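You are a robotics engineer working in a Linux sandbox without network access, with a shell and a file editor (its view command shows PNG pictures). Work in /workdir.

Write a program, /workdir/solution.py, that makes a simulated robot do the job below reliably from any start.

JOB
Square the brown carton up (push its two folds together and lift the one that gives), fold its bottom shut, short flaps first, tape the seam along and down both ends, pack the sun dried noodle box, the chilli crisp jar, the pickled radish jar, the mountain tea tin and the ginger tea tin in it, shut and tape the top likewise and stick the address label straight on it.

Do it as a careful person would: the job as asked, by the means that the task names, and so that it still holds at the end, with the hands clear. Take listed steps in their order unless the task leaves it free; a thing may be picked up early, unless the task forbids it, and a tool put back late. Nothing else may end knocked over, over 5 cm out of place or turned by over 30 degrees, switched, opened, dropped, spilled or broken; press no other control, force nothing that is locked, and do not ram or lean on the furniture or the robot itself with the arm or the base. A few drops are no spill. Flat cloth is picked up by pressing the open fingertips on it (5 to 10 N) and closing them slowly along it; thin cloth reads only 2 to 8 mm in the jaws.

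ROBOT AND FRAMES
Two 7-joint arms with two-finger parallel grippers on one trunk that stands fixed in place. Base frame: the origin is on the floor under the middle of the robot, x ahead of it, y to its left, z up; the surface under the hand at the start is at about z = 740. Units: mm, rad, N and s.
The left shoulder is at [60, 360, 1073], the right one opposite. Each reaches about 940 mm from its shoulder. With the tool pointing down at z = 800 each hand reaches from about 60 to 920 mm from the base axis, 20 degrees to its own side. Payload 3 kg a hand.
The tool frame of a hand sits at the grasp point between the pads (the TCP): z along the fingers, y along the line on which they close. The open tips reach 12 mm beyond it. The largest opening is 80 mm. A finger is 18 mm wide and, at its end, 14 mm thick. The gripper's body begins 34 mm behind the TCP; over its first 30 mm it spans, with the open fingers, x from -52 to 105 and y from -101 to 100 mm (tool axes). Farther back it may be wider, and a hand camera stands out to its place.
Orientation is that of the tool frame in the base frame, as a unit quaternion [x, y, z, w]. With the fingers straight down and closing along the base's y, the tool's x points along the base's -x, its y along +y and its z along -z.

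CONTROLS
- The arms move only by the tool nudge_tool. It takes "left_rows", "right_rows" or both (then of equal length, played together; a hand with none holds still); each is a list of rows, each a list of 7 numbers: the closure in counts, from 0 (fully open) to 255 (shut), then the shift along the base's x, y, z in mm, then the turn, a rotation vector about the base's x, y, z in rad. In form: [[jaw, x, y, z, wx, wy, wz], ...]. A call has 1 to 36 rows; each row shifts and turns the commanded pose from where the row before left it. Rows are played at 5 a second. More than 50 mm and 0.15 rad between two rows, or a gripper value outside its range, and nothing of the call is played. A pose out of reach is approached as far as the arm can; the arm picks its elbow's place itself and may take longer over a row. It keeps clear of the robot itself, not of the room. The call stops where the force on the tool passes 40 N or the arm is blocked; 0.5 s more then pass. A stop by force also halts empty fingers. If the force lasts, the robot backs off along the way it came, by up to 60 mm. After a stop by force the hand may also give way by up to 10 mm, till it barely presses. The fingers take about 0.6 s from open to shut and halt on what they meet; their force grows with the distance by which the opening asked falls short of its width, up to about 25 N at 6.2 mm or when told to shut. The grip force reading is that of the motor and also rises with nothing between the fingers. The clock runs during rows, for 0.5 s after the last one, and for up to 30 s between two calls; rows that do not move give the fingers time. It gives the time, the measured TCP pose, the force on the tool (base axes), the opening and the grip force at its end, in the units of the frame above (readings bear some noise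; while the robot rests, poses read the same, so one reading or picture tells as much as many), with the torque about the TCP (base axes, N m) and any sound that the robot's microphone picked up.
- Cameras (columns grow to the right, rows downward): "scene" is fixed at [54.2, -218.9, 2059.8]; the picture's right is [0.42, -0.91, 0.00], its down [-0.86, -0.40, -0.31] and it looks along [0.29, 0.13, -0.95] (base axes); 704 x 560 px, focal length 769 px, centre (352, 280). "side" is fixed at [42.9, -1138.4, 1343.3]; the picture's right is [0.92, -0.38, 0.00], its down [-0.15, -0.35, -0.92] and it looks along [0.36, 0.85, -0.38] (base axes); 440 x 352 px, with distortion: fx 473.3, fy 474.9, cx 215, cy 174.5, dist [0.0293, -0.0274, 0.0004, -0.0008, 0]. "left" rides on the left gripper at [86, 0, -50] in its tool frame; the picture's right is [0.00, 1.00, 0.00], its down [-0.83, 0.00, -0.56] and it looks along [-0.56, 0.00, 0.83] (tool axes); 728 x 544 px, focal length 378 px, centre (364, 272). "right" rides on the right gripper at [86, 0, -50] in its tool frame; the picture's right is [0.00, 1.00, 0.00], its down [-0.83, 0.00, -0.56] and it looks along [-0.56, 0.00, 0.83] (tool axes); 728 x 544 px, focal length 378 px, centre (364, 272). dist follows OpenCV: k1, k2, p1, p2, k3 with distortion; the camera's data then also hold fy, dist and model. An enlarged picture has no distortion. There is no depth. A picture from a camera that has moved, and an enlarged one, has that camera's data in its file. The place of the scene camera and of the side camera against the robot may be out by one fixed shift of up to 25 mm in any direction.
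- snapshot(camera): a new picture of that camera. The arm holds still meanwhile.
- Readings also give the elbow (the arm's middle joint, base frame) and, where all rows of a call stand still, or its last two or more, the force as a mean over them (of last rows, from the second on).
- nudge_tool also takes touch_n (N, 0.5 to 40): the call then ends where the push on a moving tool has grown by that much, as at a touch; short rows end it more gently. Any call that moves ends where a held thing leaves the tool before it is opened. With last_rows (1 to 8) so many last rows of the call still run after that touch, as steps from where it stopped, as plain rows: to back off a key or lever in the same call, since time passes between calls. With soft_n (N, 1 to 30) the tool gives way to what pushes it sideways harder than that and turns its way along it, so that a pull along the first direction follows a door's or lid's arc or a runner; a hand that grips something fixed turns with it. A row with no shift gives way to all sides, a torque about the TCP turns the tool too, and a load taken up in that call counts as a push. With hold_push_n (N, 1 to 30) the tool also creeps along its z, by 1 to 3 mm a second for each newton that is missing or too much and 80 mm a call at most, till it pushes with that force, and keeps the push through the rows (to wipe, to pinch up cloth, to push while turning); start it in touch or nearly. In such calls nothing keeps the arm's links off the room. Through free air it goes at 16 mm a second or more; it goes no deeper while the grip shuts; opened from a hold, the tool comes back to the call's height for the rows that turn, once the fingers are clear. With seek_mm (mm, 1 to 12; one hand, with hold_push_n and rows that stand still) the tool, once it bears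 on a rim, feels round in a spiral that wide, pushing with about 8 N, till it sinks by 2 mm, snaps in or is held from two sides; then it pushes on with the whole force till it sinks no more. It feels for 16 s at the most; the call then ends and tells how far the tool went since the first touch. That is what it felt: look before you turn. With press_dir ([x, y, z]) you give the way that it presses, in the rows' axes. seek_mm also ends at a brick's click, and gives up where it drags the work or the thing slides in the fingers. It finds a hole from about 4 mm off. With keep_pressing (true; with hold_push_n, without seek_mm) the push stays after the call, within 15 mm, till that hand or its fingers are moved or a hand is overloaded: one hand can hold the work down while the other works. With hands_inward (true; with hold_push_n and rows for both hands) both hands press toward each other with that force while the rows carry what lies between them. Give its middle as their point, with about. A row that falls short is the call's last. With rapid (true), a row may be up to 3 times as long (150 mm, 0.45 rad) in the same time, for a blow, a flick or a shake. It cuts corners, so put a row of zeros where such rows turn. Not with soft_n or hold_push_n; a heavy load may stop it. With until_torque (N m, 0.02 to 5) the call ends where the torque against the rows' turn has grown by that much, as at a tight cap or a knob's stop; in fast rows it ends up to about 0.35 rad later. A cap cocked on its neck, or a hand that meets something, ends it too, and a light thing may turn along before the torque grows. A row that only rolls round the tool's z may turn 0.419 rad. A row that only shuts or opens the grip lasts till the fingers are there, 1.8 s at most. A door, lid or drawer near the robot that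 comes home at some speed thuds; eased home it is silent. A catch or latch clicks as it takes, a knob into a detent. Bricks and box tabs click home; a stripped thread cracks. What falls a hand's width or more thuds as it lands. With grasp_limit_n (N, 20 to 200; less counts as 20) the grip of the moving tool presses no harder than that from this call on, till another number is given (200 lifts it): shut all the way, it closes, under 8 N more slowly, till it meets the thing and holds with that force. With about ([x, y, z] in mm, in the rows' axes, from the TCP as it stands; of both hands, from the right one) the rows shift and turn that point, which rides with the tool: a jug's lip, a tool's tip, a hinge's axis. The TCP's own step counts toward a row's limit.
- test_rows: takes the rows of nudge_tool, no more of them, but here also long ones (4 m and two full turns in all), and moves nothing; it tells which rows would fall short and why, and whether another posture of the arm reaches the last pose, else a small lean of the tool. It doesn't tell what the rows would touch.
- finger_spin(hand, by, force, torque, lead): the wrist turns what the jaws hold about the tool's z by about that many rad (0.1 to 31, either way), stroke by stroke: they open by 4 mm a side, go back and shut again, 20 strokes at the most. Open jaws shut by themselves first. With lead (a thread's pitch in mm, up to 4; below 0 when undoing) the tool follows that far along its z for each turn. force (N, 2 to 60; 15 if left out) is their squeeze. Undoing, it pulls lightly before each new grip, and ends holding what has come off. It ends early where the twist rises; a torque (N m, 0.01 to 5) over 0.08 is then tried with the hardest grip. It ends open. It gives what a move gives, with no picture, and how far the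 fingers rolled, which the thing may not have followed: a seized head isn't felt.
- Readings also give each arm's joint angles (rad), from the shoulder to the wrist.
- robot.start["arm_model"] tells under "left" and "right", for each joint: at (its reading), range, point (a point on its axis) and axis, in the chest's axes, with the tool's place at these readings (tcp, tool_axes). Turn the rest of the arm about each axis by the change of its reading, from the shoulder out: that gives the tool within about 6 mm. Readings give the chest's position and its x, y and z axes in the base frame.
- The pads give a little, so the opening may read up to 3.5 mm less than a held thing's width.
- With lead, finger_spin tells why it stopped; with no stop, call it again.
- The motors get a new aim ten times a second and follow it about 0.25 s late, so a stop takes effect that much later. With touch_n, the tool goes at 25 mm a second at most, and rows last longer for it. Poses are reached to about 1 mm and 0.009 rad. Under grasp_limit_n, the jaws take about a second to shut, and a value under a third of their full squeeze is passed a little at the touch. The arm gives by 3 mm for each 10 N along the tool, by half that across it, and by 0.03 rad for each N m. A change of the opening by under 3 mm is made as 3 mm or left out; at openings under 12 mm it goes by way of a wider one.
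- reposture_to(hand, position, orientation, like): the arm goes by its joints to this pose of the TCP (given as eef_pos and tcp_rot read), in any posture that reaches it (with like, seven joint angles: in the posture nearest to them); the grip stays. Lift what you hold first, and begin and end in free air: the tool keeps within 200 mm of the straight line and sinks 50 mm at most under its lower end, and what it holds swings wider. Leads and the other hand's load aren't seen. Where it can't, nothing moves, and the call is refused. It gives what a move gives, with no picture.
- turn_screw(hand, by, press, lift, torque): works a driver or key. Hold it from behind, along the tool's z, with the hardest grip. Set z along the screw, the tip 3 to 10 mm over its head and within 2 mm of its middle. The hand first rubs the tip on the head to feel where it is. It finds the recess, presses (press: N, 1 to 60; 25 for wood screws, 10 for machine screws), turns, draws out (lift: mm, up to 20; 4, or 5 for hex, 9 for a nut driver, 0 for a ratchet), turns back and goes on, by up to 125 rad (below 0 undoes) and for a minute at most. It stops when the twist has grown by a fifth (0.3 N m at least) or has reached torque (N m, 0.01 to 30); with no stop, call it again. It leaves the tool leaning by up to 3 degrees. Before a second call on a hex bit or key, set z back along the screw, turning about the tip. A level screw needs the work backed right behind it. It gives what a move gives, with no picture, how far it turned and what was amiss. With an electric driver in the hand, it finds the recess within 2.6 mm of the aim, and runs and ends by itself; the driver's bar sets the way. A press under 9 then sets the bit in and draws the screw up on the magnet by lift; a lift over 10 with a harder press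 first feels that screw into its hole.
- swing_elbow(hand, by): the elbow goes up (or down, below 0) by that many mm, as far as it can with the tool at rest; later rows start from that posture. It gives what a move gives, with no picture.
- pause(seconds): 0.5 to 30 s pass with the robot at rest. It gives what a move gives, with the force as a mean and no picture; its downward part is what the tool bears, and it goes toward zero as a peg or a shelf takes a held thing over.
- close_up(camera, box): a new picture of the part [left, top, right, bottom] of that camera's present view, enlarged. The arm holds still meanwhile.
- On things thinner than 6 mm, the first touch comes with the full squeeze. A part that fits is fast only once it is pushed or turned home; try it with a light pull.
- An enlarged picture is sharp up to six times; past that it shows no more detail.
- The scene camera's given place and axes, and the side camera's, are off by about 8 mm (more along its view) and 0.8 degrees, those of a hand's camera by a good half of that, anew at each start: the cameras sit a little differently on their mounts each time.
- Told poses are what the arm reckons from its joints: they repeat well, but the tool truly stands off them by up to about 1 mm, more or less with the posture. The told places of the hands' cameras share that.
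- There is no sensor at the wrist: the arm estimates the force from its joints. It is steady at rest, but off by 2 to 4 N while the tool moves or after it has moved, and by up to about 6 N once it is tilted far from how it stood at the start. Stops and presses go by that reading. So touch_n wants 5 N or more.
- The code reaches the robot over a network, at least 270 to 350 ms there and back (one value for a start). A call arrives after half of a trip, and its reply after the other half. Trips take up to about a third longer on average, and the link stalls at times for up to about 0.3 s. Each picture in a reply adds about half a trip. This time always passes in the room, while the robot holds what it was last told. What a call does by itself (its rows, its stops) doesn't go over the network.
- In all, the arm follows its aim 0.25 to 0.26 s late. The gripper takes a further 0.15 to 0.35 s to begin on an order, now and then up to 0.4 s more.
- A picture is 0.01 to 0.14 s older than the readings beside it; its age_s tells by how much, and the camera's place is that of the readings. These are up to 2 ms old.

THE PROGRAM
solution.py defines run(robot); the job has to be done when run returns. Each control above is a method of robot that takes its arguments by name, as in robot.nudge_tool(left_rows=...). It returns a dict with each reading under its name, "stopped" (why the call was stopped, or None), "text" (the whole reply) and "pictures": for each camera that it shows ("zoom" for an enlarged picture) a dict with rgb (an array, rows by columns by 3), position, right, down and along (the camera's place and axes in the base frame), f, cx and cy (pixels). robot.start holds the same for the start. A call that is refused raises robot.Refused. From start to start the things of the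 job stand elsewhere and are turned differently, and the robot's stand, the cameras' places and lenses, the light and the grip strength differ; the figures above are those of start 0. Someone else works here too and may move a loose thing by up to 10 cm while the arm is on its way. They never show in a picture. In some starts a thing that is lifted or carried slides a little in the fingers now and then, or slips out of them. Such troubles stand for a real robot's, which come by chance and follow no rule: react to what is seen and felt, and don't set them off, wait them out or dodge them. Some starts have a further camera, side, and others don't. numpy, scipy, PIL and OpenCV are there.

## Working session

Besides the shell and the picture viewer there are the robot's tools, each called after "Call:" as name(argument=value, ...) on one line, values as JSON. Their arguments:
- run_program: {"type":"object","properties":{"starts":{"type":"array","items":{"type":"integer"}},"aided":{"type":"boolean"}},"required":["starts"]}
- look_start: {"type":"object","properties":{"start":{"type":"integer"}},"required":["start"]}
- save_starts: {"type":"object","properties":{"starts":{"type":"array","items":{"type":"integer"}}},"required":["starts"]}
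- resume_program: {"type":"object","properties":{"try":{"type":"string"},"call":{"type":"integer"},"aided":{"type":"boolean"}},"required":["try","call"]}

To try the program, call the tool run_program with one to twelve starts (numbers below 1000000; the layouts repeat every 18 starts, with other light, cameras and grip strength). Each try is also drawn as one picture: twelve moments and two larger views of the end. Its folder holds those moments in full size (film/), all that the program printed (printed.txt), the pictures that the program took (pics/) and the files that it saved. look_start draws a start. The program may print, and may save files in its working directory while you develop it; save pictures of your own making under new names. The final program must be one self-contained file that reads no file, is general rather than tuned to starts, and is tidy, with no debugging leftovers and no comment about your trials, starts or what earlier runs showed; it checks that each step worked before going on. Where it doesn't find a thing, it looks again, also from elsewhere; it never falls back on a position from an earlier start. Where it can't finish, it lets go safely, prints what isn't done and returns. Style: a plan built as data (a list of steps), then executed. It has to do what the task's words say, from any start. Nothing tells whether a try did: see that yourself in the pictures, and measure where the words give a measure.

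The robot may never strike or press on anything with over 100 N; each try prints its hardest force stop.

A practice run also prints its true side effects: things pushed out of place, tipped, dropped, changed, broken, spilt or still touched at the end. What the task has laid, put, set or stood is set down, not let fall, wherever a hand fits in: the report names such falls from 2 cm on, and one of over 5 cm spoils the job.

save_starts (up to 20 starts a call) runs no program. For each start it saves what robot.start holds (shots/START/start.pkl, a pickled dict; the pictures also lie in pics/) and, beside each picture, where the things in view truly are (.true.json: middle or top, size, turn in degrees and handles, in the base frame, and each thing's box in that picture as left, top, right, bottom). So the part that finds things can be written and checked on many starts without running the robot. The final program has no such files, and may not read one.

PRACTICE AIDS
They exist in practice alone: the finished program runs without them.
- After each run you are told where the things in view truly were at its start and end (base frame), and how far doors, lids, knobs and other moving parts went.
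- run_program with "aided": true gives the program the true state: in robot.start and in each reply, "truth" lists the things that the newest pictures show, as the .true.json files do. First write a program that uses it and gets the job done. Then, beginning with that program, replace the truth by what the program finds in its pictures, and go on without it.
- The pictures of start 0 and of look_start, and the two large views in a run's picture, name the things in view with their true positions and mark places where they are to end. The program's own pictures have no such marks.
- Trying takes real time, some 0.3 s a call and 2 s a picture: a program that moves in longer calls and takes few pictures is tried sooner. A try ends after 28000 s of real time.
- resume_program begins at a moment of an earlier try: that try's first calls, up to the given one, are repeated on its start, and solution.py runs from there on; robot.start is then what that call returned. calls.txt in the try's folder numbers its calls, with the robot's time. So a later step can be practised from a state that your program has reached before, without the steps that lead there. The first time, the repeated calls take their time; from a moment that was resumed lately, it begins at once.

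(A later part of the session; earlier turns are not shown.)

Call:
run_program(starts=[92,95,97,90,91,96], aided=true)

```text
start 92: the program ran to its end; ended at 1416 s after 660 calls; force stops 0; side effects: none; picture: runs/114_start92/film.png
truly, at the start (base frame, mm): brown carton middle [416.0, -226.0, 742.0], turned -81.0 degrees; sun dried noodle box middle [626.0, -190.0, 760.0], turned -88.0 degrees; brown carton inside top [374.0, -232.0, 813.0], turned -81.0 degrees; chilli crisp jar middle [331.0, -36.0, 772.0], turned -12.0 degrees; pickled radish jar middle [318.0, 46.0, 772.0], turned -145.0 degrees; mountain tea tin middle [403.0, 46.0, 774.0], turned -154.0 degrees; ginger tea tin middle [467.0, -37.0, 774.0], turned -97.0 degrees; address label middle [578.0, -2.0, 815.0], turned -93.0 degrees; brown carton back wall middle [437.0, -364.0, 751.0], turned to 178.0 degrees (shut 90.0, open 0.0); brown carton right wall middle [442.0, -394.0, 744.0], turned to 2.0 degrees (shut 90.0, open 0.0); brown carton back top flap middle [520.0, -352.0, 751.0], turned to 0.0 degrees (shut 90.0, open 0.0); brown carton right top flap middle [521.0, -382.0, 744.0], turned to -0.0 degrees (shut 90.0, open 0.0); brown carton back bottom flap middle [354.0, -377.0, 751.0], turned to 0.0 degrees (shut 90.0, open 0.0); brown carton right bottom flap middle [363.0, -406.0, 744.0], turned to -0.0 degrees (shut 90.0, open 0.0); red tape gun middle [486.0, -543.0, 769.0], turned -3.0 degrees; label feeder middle [611.0, -4.0, 777.0], turned -93.0 degrees
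truly, at the end (base frame, mm): brown carton middle [471.0, -241.0, 790.0], turned -90.0 degrees; sun dried noodle box middle [370.0, -68.0, 760.0], turned -89.0 degrees; brown carton inside top [399.0, -241.0, 748.0], turned -90.0 degrees; chilli crisp jar middle [711.0, 56.0, 772.0], turned -11.0 degrees; pickled radish jar middle [280.0, 46.0, 772.0], turned -142.0 degrees; mountain tea tin middle [483.0, 66.0, 774.0], turned 180.0 degrees; ginger tea tin middle [463.0, -13.0, 774.0], turned 180.0 degrees; address label middle [578.0, -2.0, 815.0], turned -93.0 degrees; brown carton right top flap middle [400.0, -377.0, 840.0], turned to -80.9 degrees (shut 90.0, open 0.0); brown carton back top flap middle [328.0, -240.0, 874.0], turned to 1.3 degrees (shut 90.0, open 0.0); brown carton right wall middle [400.0, -342.0, 790.0], turned to 90.5 degrees (shut 90.0, open 0.0); red tape gun middle [488.0, -544.0, 769.0], turned -3.0 degrees
truly, parts that move: brown carton back wall turns from 90 (shut) to 0 (open) degrees: 178 at the start, 45.1 to 178 on the way, 89.5 at the end; brown carton right wall turns from 90 (shut) to 0 (open) degrees: 2 at the start, 2 to 134.9 on the way, 90.5 at the end; brown carton back top flap turns from 90 (shut) to 0 (open) degrees: 0 at the start, 0 to 1.3 on the way, 1.3 at the end; brown carton right top flap turns from 90 (shut) to 0 (open) degrees: -0 at the start, -141.4 to -0 on the way, -80.9 at the end; brown carton back bottom flap turns from 90 (shut) to 0 (open) degrees: 0 at the start, -2 to 90.3 on the way, 90.2 at the end; brown carton right bottom flap turns from 90 (shut) to 0 (open) degrees: -0 at the start, -0.1 to 113.1 on the way, 89.9 at the end; brown carton front top flap turns from 90 (shut) to 0 (open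) degrees: 0 at the start, -1.9 to 1 on the way, -0.2 at the end; brown carton left top flap turns from 90 (shut) to 0 (open) degrees: 0 at the start, -138.7 to 0 on the way, -80.1 at the end
89 could not put the goods aside: stopped in row 2 (right hand): the held thing left the tool; the commanded pose is now the measured
546 could not spread the top flaps: it found no way there; nothing moved
581 could not spread the top flaps: it found no way there; nothing moved
616 could not spread the top flaps: it found no way there; nothing moved
651 could not spread the top flaps: it found no way there; nothing moved

start 95: the program ran to its end; ended at 1308 s after 597 calls; force stops 0; side effects: none; picture: runs/114_start95/film.png
truly, at the start (base frame, mm): brown carton middle [373.0, -52.0, 742.0], turned -95.0 degrees; sun dried noodle box middle [575.0, -41.0, 760.0], turned -90.0 degrees; brown carton inside top [331.0, -48.0, 813.0], turned -95.0 degrees; chilli crisp jar middle [266.0, 170.0, 772.0], turned -97.0 degrees; pickled radish jar middle [388.0, 135.0, 772.0], turned 89.0 degrees; mountain tea tin middle [471.0, 216.0, 774.0], turned -105.0 degrees; ginger tea tin middle [470.0, 92.0, 774.0], turned -84.0 degrees; address label middle [541.0, 139.0, 815.0], turned -90.0 degrees; carton leaflet middle [717.0, -167.0, 873.0], turned -91.0 degrees; brown carton back top flap middle [445.0, -198.0, 751.0], turned to 0.0 degrees (shut 90.0, open 0.0); brown carton front top flap middle [457.0, -59.0, 742.0], turned to 0.0 degrees (shut 90.0, open 0.0); brown carton left top flap middle [455.0, -29.0, 748.0], turned to 0.0 degrees (shut 90.0, open 0.0); brown carton back wall middle [361.0, -191.0, 751.0], turned to 178.0 degrees (shut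 90.0, open 0.0); red tape gun middle [404.0, -365.0, 769.0], turned 4.0 degrees; brown carton right wall middle [359.0, -222.0, 744.0], turned to 2.0 degrees (shut 90.0, open 0.0); label feeder middle [574.0, 139.0, 777.0], turned -90.0 degrees
truly, at the end (base frame, mm): brown carton middle [451.0, -116.0, 790.0], turned -98.0 degrees; sun dried noodle box middle [709.0, 216.0, 760.0], turned 0.0 degrees; brown carton inside top [380.0, -107.0, 748.0], turned -98.0 degrees; chilli crisp jar middle [266.0, 170.0, 772.0], turned -97.0 degrees; pickled radish jar middle [323.0, 205.0, 772.0], turned 89.0 degrees; mountain tea tin middle [471.0, 216.0, 774.0], turned -105.0 degrees; ginger tea tin middle [761.0, 159.0, 774.0], turned 0.0 degrees; address label middle [541.0, 139.0, 815.0], turned -90.0 degrees
truly, parts that move: brown carton back top flap turns from 90 (shut) to 0 (open) degrees: 0 at the start, -0.9 to 1.4 on the way, 1.2 at the end; brown carton front top flap turns from 90 (shut) to 0 (open) degrees: 0 at the start, -1.9 to 1.4 on the way, 0.2 at the end; brown carton left top flap turns from 90 (shut) to 0 (open) degrees: 0 at the start, -142.6 to 1.3 on the way, -81.4 at the end; brown carton back wall turns from 90 (shut) to 0 (open) degrees: 178 at the start, 45.3 to 178 on the way, 89.5 at the end; brown carton right wall turns from 90 (shut) to 0 (open) degrees: 2 at the start, 2 to 134.7 on the way, 90.5 at the end; brown carton back bottom flap turns from 90 (shut) to 0 (open) degrees: 0 at the start, -1.5 to 90.4 on the way, 90.2 at the end; brown carton right bottom flap turns from 90 (shut) to 0 (open) degrees: -0 at the start, -0 to 113.9 on the way, 89.9 at the end; brown carton front bottom flap turns from 90 (shut) to 0 (open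) degrees: 0 at the start, -1.2 to 90.4 on the way, 90.2 at the end
483 could not spread the top flaps: it found no way there; nothing moved
518 could not spread the top flaps: it found no way there; nothing moved
553 could not spread the top flaps: it found no way there; nothing moved
588 could not spread the top flaps: it found no way there; nothing moved

start 97: the program ran to its end; ended at 1096 s after 483 calls; force stops 0; side effects: gp carton is still touched; gp carton front bottom is still touched; picture: runs/114_start97/film.png
truly, at the start (base frame, mm): brown carton middle [445.0, -65.0, 742.0], turned -99.0 degrees; sun dried noodle box middle [677.0, -15.0, 760.0], turned -88.0 degrees; brown carton inside top [404.0, -59.0, 813.0], turned -99.0 degrees; chilli crisp jar middle [351.0, 136.0, 772.0], turned -46.0 degrees; pickled radish jar middle [465.0, 120.0, 772.0], turned 9.0 degrees; mountain tea tin middle [454.0, 197.0, 774.0], turned -118.0 degrees; ginger tea tin middle [541.0, 117.0, 774.0], turned -58.0 degrees; address label middle [612.0, 131.0, 815.0], turned -92.0 degrees; brown carton back top flap middle [506.0, -217.0, 751.0], turned to 0.0 degrees (shut 90.0, open 0.0); brown carton right top flap middle [497.0, -246.0, 744.0], turned to -0.0 degrees (shut 90.0, open 0.0); carton leaflet middle [815.0, -158.0, 873.0], turned -90.0 degrees; red tape gun middle [498.0, -395.0, 769.0], turned 4.0 degrees; label feeder middle [645.0, 130.0, 777.0], turned -92.0 degrees; brown carton back wall middle [423.0, -203.0, 751.0], turned to 178.0 degrees (shut 90.0, open 0.0); brown carton right wall middle [418.0, -233.0, 744.0], turned to 2.0 degrees (shut 90.0, open 0.0); brown carton front top flap middle [528.0, -78.0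, 742.0], turned to 0.0 degrees (shut 90.0, open 0.0)
truly, at the end (base frame, mm): brown carton middle [209.0, -400.0, 705.0], turned -83.0 degrees; sun dried noodle box middle [784.0, 216.0, 760.0], turned 180.0 degrees; brown carton inside top [199.0, -445.0, 774.0], turned -83.0 degrees; chilli crisp jar middle [351.0, 136.0, 772.0], turned -46.0 degrees; pickled radish jar middle [503.0, 136.0, 772.0], turned 11.0 degrees; mountain tea tin middle [383.0, 215.0, 774.0], turned -90.0 degrees; ginger tea tin middle [544.0, 215.0, 774.0], turned -90.0 degrees; address label middle [612.0, 131.0, 815.0], turned -92.0 degrees; brown carton back wall middle [266.0, -471.0, 816.0], turned to 92.8 degrees (shut 90.0, open 0.0); brown carton back bottom flap middle [207.0, -469.0, 802.0], turned to 89.0 degrees (shut 90.0, open 0.0); brown carton back top flap middle [341.0, -445.0, 790.0], turned to 5.2 degrees (shut 90.0, open 0.0); brown carton left bottom flap middle [189.0, -392.0, 807.0], turned to 89.6 degrees (shut 90.0, open 0.0); brown carton left wall middle [227.0, -350.0, 815.0], turned to 87.2 degrees (shut 90.0, open 0.0); brown carton left top flap middle [300.0, -326.0, 793.0], turned to -1.2 degrees (shut 90.0, open 0.0); brown carton right bottom flap middle [204.0, -505.0, 739.0], turned to 89.6 degrees (shut 90.0, open 0.0)
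truly, parts that move: brown carton back top flap turns from 90 (shut) to 0 (open) degrees: 0 at the start, 0 to 21.2 on the way, 5.2 at the end; brown carton right top flap turns from 90 (shut) to 0 (open) degrees: -0 at the start, -0 to -0 on the way, -0 at the end; brown carton back wall turns from 90 (shut) to 0 (open) degrees: 178 at the start, 45 to 178 on the way, 92.8 at the end; brown carton right wall turns from 90 (shut) to 0 (open) degrees: 2 at the start, 2 to 135 on the way, 87.2 at the end; brown carton front top flap turns from 90 (shut) to 0 (open) degrees: 0 at the start, 0 to 1.6 on the way, 0.6 at the end; brown carton back bottom flap turns from 90 (shut) to 0 (open) degrees: 0 at the start, -1.8 to 90.4 on the way, 89 at the end; brown carton right bottom flap turns from 90 (shut) to 0 (open) degrees: -0 at the start, -0 to 111.1 on the way, 89.6 at the end; brown carton front bottom flap turns from 90 (shut) to 0 (open) degrees: 0 at the start, 0 to 90.1 on the way, 89 at the end
375 could not tape the bottom: no rip was heard
421 could not tape the bottom: the carton is not to be seen as it should be
451 could not tape the bottom: the carton is not to be seen as it should be
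481 could not tape the bottom: the carton is not to be seen as it should be

start 90: the program ran to its end; ended at 1460 s after 645 calls; force stops 0; side effects: none; picture: runs/114_start90/film.png
truly, at the start (base frame, mm): sun dried noodle box middle [630.0, -60.0, 760.0], turned -90.0 degrees; brown carton inside top [348.0, -98.0, 813.0], turned -92.0 degrees; chilli crisp jar middle [352.0, 164.0, 772.0], turned -162.0 degrees; pickled radish jar middle [342.0, 55.0, 772.0], turned -111.0 degrees; mountain tea tin middle [447.0, 148.0, 774.0], turned 173.0 degrees; ginger tea tin middle [443.0, 70.0, 774.0], turned 177.0 degrees; address label middle [592.0, 90.0, 815.0], turned -78.0 degrees; carton leaflet middle [769.0, -215.0, 873.0], turned -91.0 degrees; label feeder middle [625.0, 97.0, 777.0], turned -78.0 degrees; brown carton back top flap middle [470.0, -241.0, 751.0], turned to 0.0 degrees (shut 90.0, open 0.0); red tape gun middle [435.0, -411.0, 769.0], turned -3.0 degrees; brown carton front top flap middle [474.0, -102.0, 742.0], turned to 0.0 degrees (shut 90.0, open 0.0); brown carton back wall middle [386.0, -239.0, 751.0], turned to 178.0 degrees (shut 90.0, open 0.0); brown carton right wall middle [385.0, -269.0, 744.0], turned to 2.0 degrees (shut 90.0, open 0.0); brown carton left top flap middle [471.0, -71.0, 748.0], turned to 0.0 degrees (shut 90.0, open 0.0); brown carton left wall middle [391.0, -69.0, 748.0], turned to 2.0 degrees (shut 90.0, open 0.0)
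truly, at the end (base frame, mm): brown carton middle [495.0, -191.0, 790.0], turned -97.0 degrees; sun dried noodle box middle [434.0, -506.0, 760.0], turned 0.0 degrees; brown carton inside top [424.0, -183.0, 748.0], turned -97.0 degrees; chilli crisp jar middle [342.0, 167.0, 772.0], turned -162.0 degrees; pickled radish jar middle [303.0, 116.0, 772.0], turned -111.0 degrees; mountain tea tin middle [512.0, 156.0, 774.0], turned 90.0 degrees; ginger tea tin middle [455.0, 116.0, 774.0], turned 180.0 degrees; address label middle [592.0, 90.0, 815.0], turned -78.0 degrees; brown carton right top flap middle [407.0, -318.0, 840.0], turned to -80.5 degrees (shut 90.0, open 0.0)
truly, parts that move: brown carton back top flap turns from 90 (shut) to 0 (open) degrees: 0 at the start, 0 to 1.4 on the way, 1.2 at the end; brown carton front top flap turns from 90 (shut) to 0 (open) degrees: 0 at the start, -1.7 to 1.2 on the way, 0 at the end; brown carton back wall turns from 90 (shut) to 0 (open) degrees: 178 at the start, 45.1 to 178 on the way, 89.3 at the end; brown carton right wall turns from 90 (shut) to 0 (open) degrees: 2 at the start, 2 to 134.9 on the way, 90.7 at the end; brown carton left top flap turns from 90 (shut) to 0 (open) degrees: 0 at the start, -146.7 to 0 on the way, -80.3 at the end; brown carton left wall turns from 90 (shut) to 0 (open) degrees: 2 at the start, 2 to 134.9 on the way, 90.7 at the end; brown carton back bottom flap turns from 90 (shut) to 0 (open) degrees: 0 at the start, -2.1 to 90.3 on the way, 90.2 at the end; brown carton right bottom flap turns from 90 (shut) to 0 (open) degrees: -0 at the start, -0 to 113.4 on the way, 89.8 at the end
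519 could not spread the top flaps: it found no way there; nothing moved
557 could not spread the top flaps: it found no way there; nothing moved
595 could not spread the top flaps: it found no way there; nothing moved
633 could not spread the top flaps: it found no way there; nothing moved

start 91: the program ran to its end; ended at 1964 s after 908 calls; force stops 0; side effects: none; picture: runs/114_start91/film.png
truly, at the start (base frame, mm): brown carton middle [565.0, -150.0, 742.0], turned -90.0 degrees; sun dried noodle box middle [730.0, -110.0, 760.0], turned -90.0 degrees; brown carton inside top [523.0, -150.0, 813.0], turned -90.0 degrees; chilli crisp jar middle [495.0, 115.0, 772.0], turned -81.0 degrees; pickled radish jar middle [449.0, 25.0, 772.0], turned 164.0 degrees; mountain tea tin middle [408.0, 99.0, 774.0], turned 171.0 degrees; ginger tea tin middle [581.0, 39.0, 774.0], turned 17.0 degrees; address label middle [673.0, 48.0, 815.0], turned -90.0 degrees; brown carton back bottom flap middle [481.0, -290.0, 751.0], turned to 0.0 degrees (shut 90.0, open 0.0); brown carton back wall middle [565.0, -290.0, 751.0], turned to 178.0 degrees (shut 90.0, open 0.0); brown carton front bottom flap middle [481.0, -150.0, 742.0], turned to 0.0 degrees (shut 90.0, open 0.0); brown carton left bottom flap middle [485.0, -120.0, 748.0], turned to 0.0 degrees (shut 90.0, open 0.0); brown carton left wall middle [565.0, -120.0, 748.0], turned to 2.0 degrees (shut 90.0, open 0.0); brown carton back top flap middle [649.0, -290.0, 751.0], turned to 0.0 degrees (shut 90.0, open 0.0); brown carton front top flap middle [649.0, -150.0, 742.0], turned to 0.0 degrees (shut 90.0, open 0.0); brown carton left top flap middle [645.0, -120.0, 748.0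], turned to 0.0 degrees (shut 90.0, open 0.0)
truly, at the end (base frame, mm): brown carton middle [566.0, -204.0, 790.0], turned -104.0 degrees; sun dried noodle box middle [404.0, -456.0, 760.0], turned -90.0 degrees; brown carton inside top [497.0, -187.0, 748.0], turned -104.0 degrees; chilli crisp jar middle [452.0, 107.0, 772.0], turned -80.0 degrees; pickled radish jar middle [414.0, 47.0, 772.0], turned 164.0 degrees; mountain tea tin middle [396.0, 118.0, 774.0], turned -179.0 degrees; ginger tea tin middle [595.0, 116.0, 774.0], turned 1.0 degrees; address label middle [673.0, 48.0, 815.0], turned -90.0 degrees; brown carton right top flap middle [463.0, -317.0, 840.0], turned to -80.0 degrees (shut 90.0, open 0.0)
truly, parts that move: brown carton back bottom flap turns from 90 (shut) to 0 (open) degrees: 0 at the start, -1.6 to 90.3 on the way, 90.2 at the end; brown carton back wall turns from 90 (shut) to 0 (open) degrees: 178 at the start, 45 to 178 on the way, 87.5 at the end; brown carton front bottom flap turns from 90 (shut) to 0 (open) degrees: 0 at the start, -0.8 to 90.3 on the way, 90.2 at the end; brown carton left bottom flap turns from 90 (shut) to 0 (open) degrees: 0 at the start, 0 to 112.4 on the way, 89.8 at the end; brown carton left wall turns from 90 (shut) to 0 (open) degrees: 2 at the start, 2 to 135 on the way, 92.5 at the end; brown carton back top flap turns from 90 (shut) to 0 (open) degrees: 0 at the start, -0.6 to 1.3 on the way, 1.3 at the end; brown carton front top flap turns from 90 (shut) to 0 (open) degrees: 0 at the start, -2.1 to 1.5 on the way, -0.1 at the end; brown carton left top flap turns from 90 (shut) to 0 (open) degrees: 0 at the start, -141.3 to 0 on the way, -80.8 at the end
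79 could not put the goods aside: the jaws do not hold what they should
426 could not tape the bottom: stopped in row 7 (right hand): the arm was blocked (upper arm on the other arm); the commanded pose is 
488 could not tape the bottom: stopped in row 7 (left hand): the arm was blocked (hand on something outside); the commanded pose is no
563 could not tape the bottom: no snap was heard
782 could not spread the top flaps: it found no way there; nothing moved
818 could not spread the top flaps: it found no way there; nothing moved
856 could not spread the top flaps: it found no way there; nothing moved
895 could not spread the top flaps: it found no way there; nothing moved

start 96: the program ran to its end; ended at 1359 s after 609 calls; force stops 0; side effects: none; picture: runs/114_start96/film.png
truly, at the start (base frame, mm): brown carton middle [468.0, -113.0, 742.0], turned -70.0 degrees; sun dried noodle box middle [630.0, -60.0, 760.0], turned -90.0 degrees; brown carton inside top [428.0, -128.0, 813.0], turned -70.0 degrees; chilli crisp jar middle [330.0, 44.0, 772.0], turned 72.0 degrees; pickled radish jar middle [370.0, 162.0, 772.0], turned 112.0 degrees; mountain tea tin middle [488.0, 137.0, 774.0], turned -91.0 degrees; ginger tea tin middle [418.0, 46.0, 774.0], turned -45.0 degrees; address label middle [619.0, 108.0, 815.0], turned -92.0 degrees; brown carton back wall middle [516.0, -244.0, 751.0], turned to 178.0 degrees (shut 90.0, open 0.0); label feeder middle [652.0, 107.0, 777.0], turned -92.0 degrees; brown carton back bottom flap middle [437.0, -273.0, 751.0], turned to 0.0 degrees (shut 90.0, open 0.0); brown carton right bottom flap middle [451.0, -300.0, 744.0], turned to -0.0 degrees (shut 90.0, open 0.0); brown carton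 back top flap middle [594.0, -216.0, 751.0], turned to 0.0 degrees (shut 90.0, open 0.0); red tape gun middle [469.0, -430.0, 769.0], turned 8.0 degrees; brown carton right top flap middle [601.0, -245.0, 744.0], turned to -0.0 degrees (shut 90.0, open 0.0); brown carton front bottom flap middle [389.0, -142.0, 742.0], turned to 0.0 degrees (shut 90.0, open 0.0)
truly, at the end (base frame, mm): brown carton middle [490.0, -214.0, 790.0], turned -96.0 degrees; sun dried noodle box middle [292.0, 126.0, 760.0], turned -90.0 degrees; brown carton inside top [419.0, -207.0, 748.0], turned -96.0 degrees; chilli crisp jar middle [373.0, 97.0, 772.0], turned 69.0 degrees; pickled radish jar middle [370.0, 162.0, 772.0], turned 112.0 degrees; mountain tea tin middle [488.0, 137.0, 774.0], turned -91.0 degrees; ginger tea tin middle [760.0, 139.0, 774.0], turned 0.0 degrees; address label middle [619.0, 108.0, 815.0], turned -92.0 degrees; brown carton right top flap middle [404.0, -341.0, 840.0], turned to -80.0 degrees (shut 90.0, open 0.0)
truly, parts that move: brown carton back wall turns from 90 (shut) to 0 (open) degrees: 178 at the start, 45 to 178 on the way, 87.8 at the end; brown carton back bottom flap turns from 90 (shut) to 0 (open) degrees: 0 at the start, -2 to 90.3 on the way, 90.2 at the end; brown carton right bottom flap turns from 90 (shut) to 0 (open) degrees: -0 at the start, -0 to 113.1 on the way, 89.8 at the end; brown carton back top flap turns from 90 (shut) to 0 (open) degrees: 0 at the start, 0 to 1.3 on the way, 1.2 at the end; brown carton right top flap turns from 90 (shut) to 0 (open) degrees: -0 at the start, -140.5 to -0 on the way, -80 at the end; brown carton front bottom flap turns from 90 (shut) to 0 (open) degrees: 0 at the start, 0 to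 90.4 on the way, 90.2 at the end; brown carton left top flap turns from 90 (shut) to 0 (open) degrees: 0 at the start, -142 to 0 on the way, -80.8 at the end; brown carton left wall turns from 90 (shut) to 0 (open) degrees: 2 at the start, 2 to 135 on the way, 92.2 at the end
82 could not put the goods aside: the jaws do not hold what they should
483 could not spread the top flaps: it found no way there; nothing moved
521 could not spread the top flaps: it found no way there; nothing moved
560 could not spread the top flaps: it found no way there; nothing moved
598 could not spread the top flaps: it found no way there; nothing moved
```

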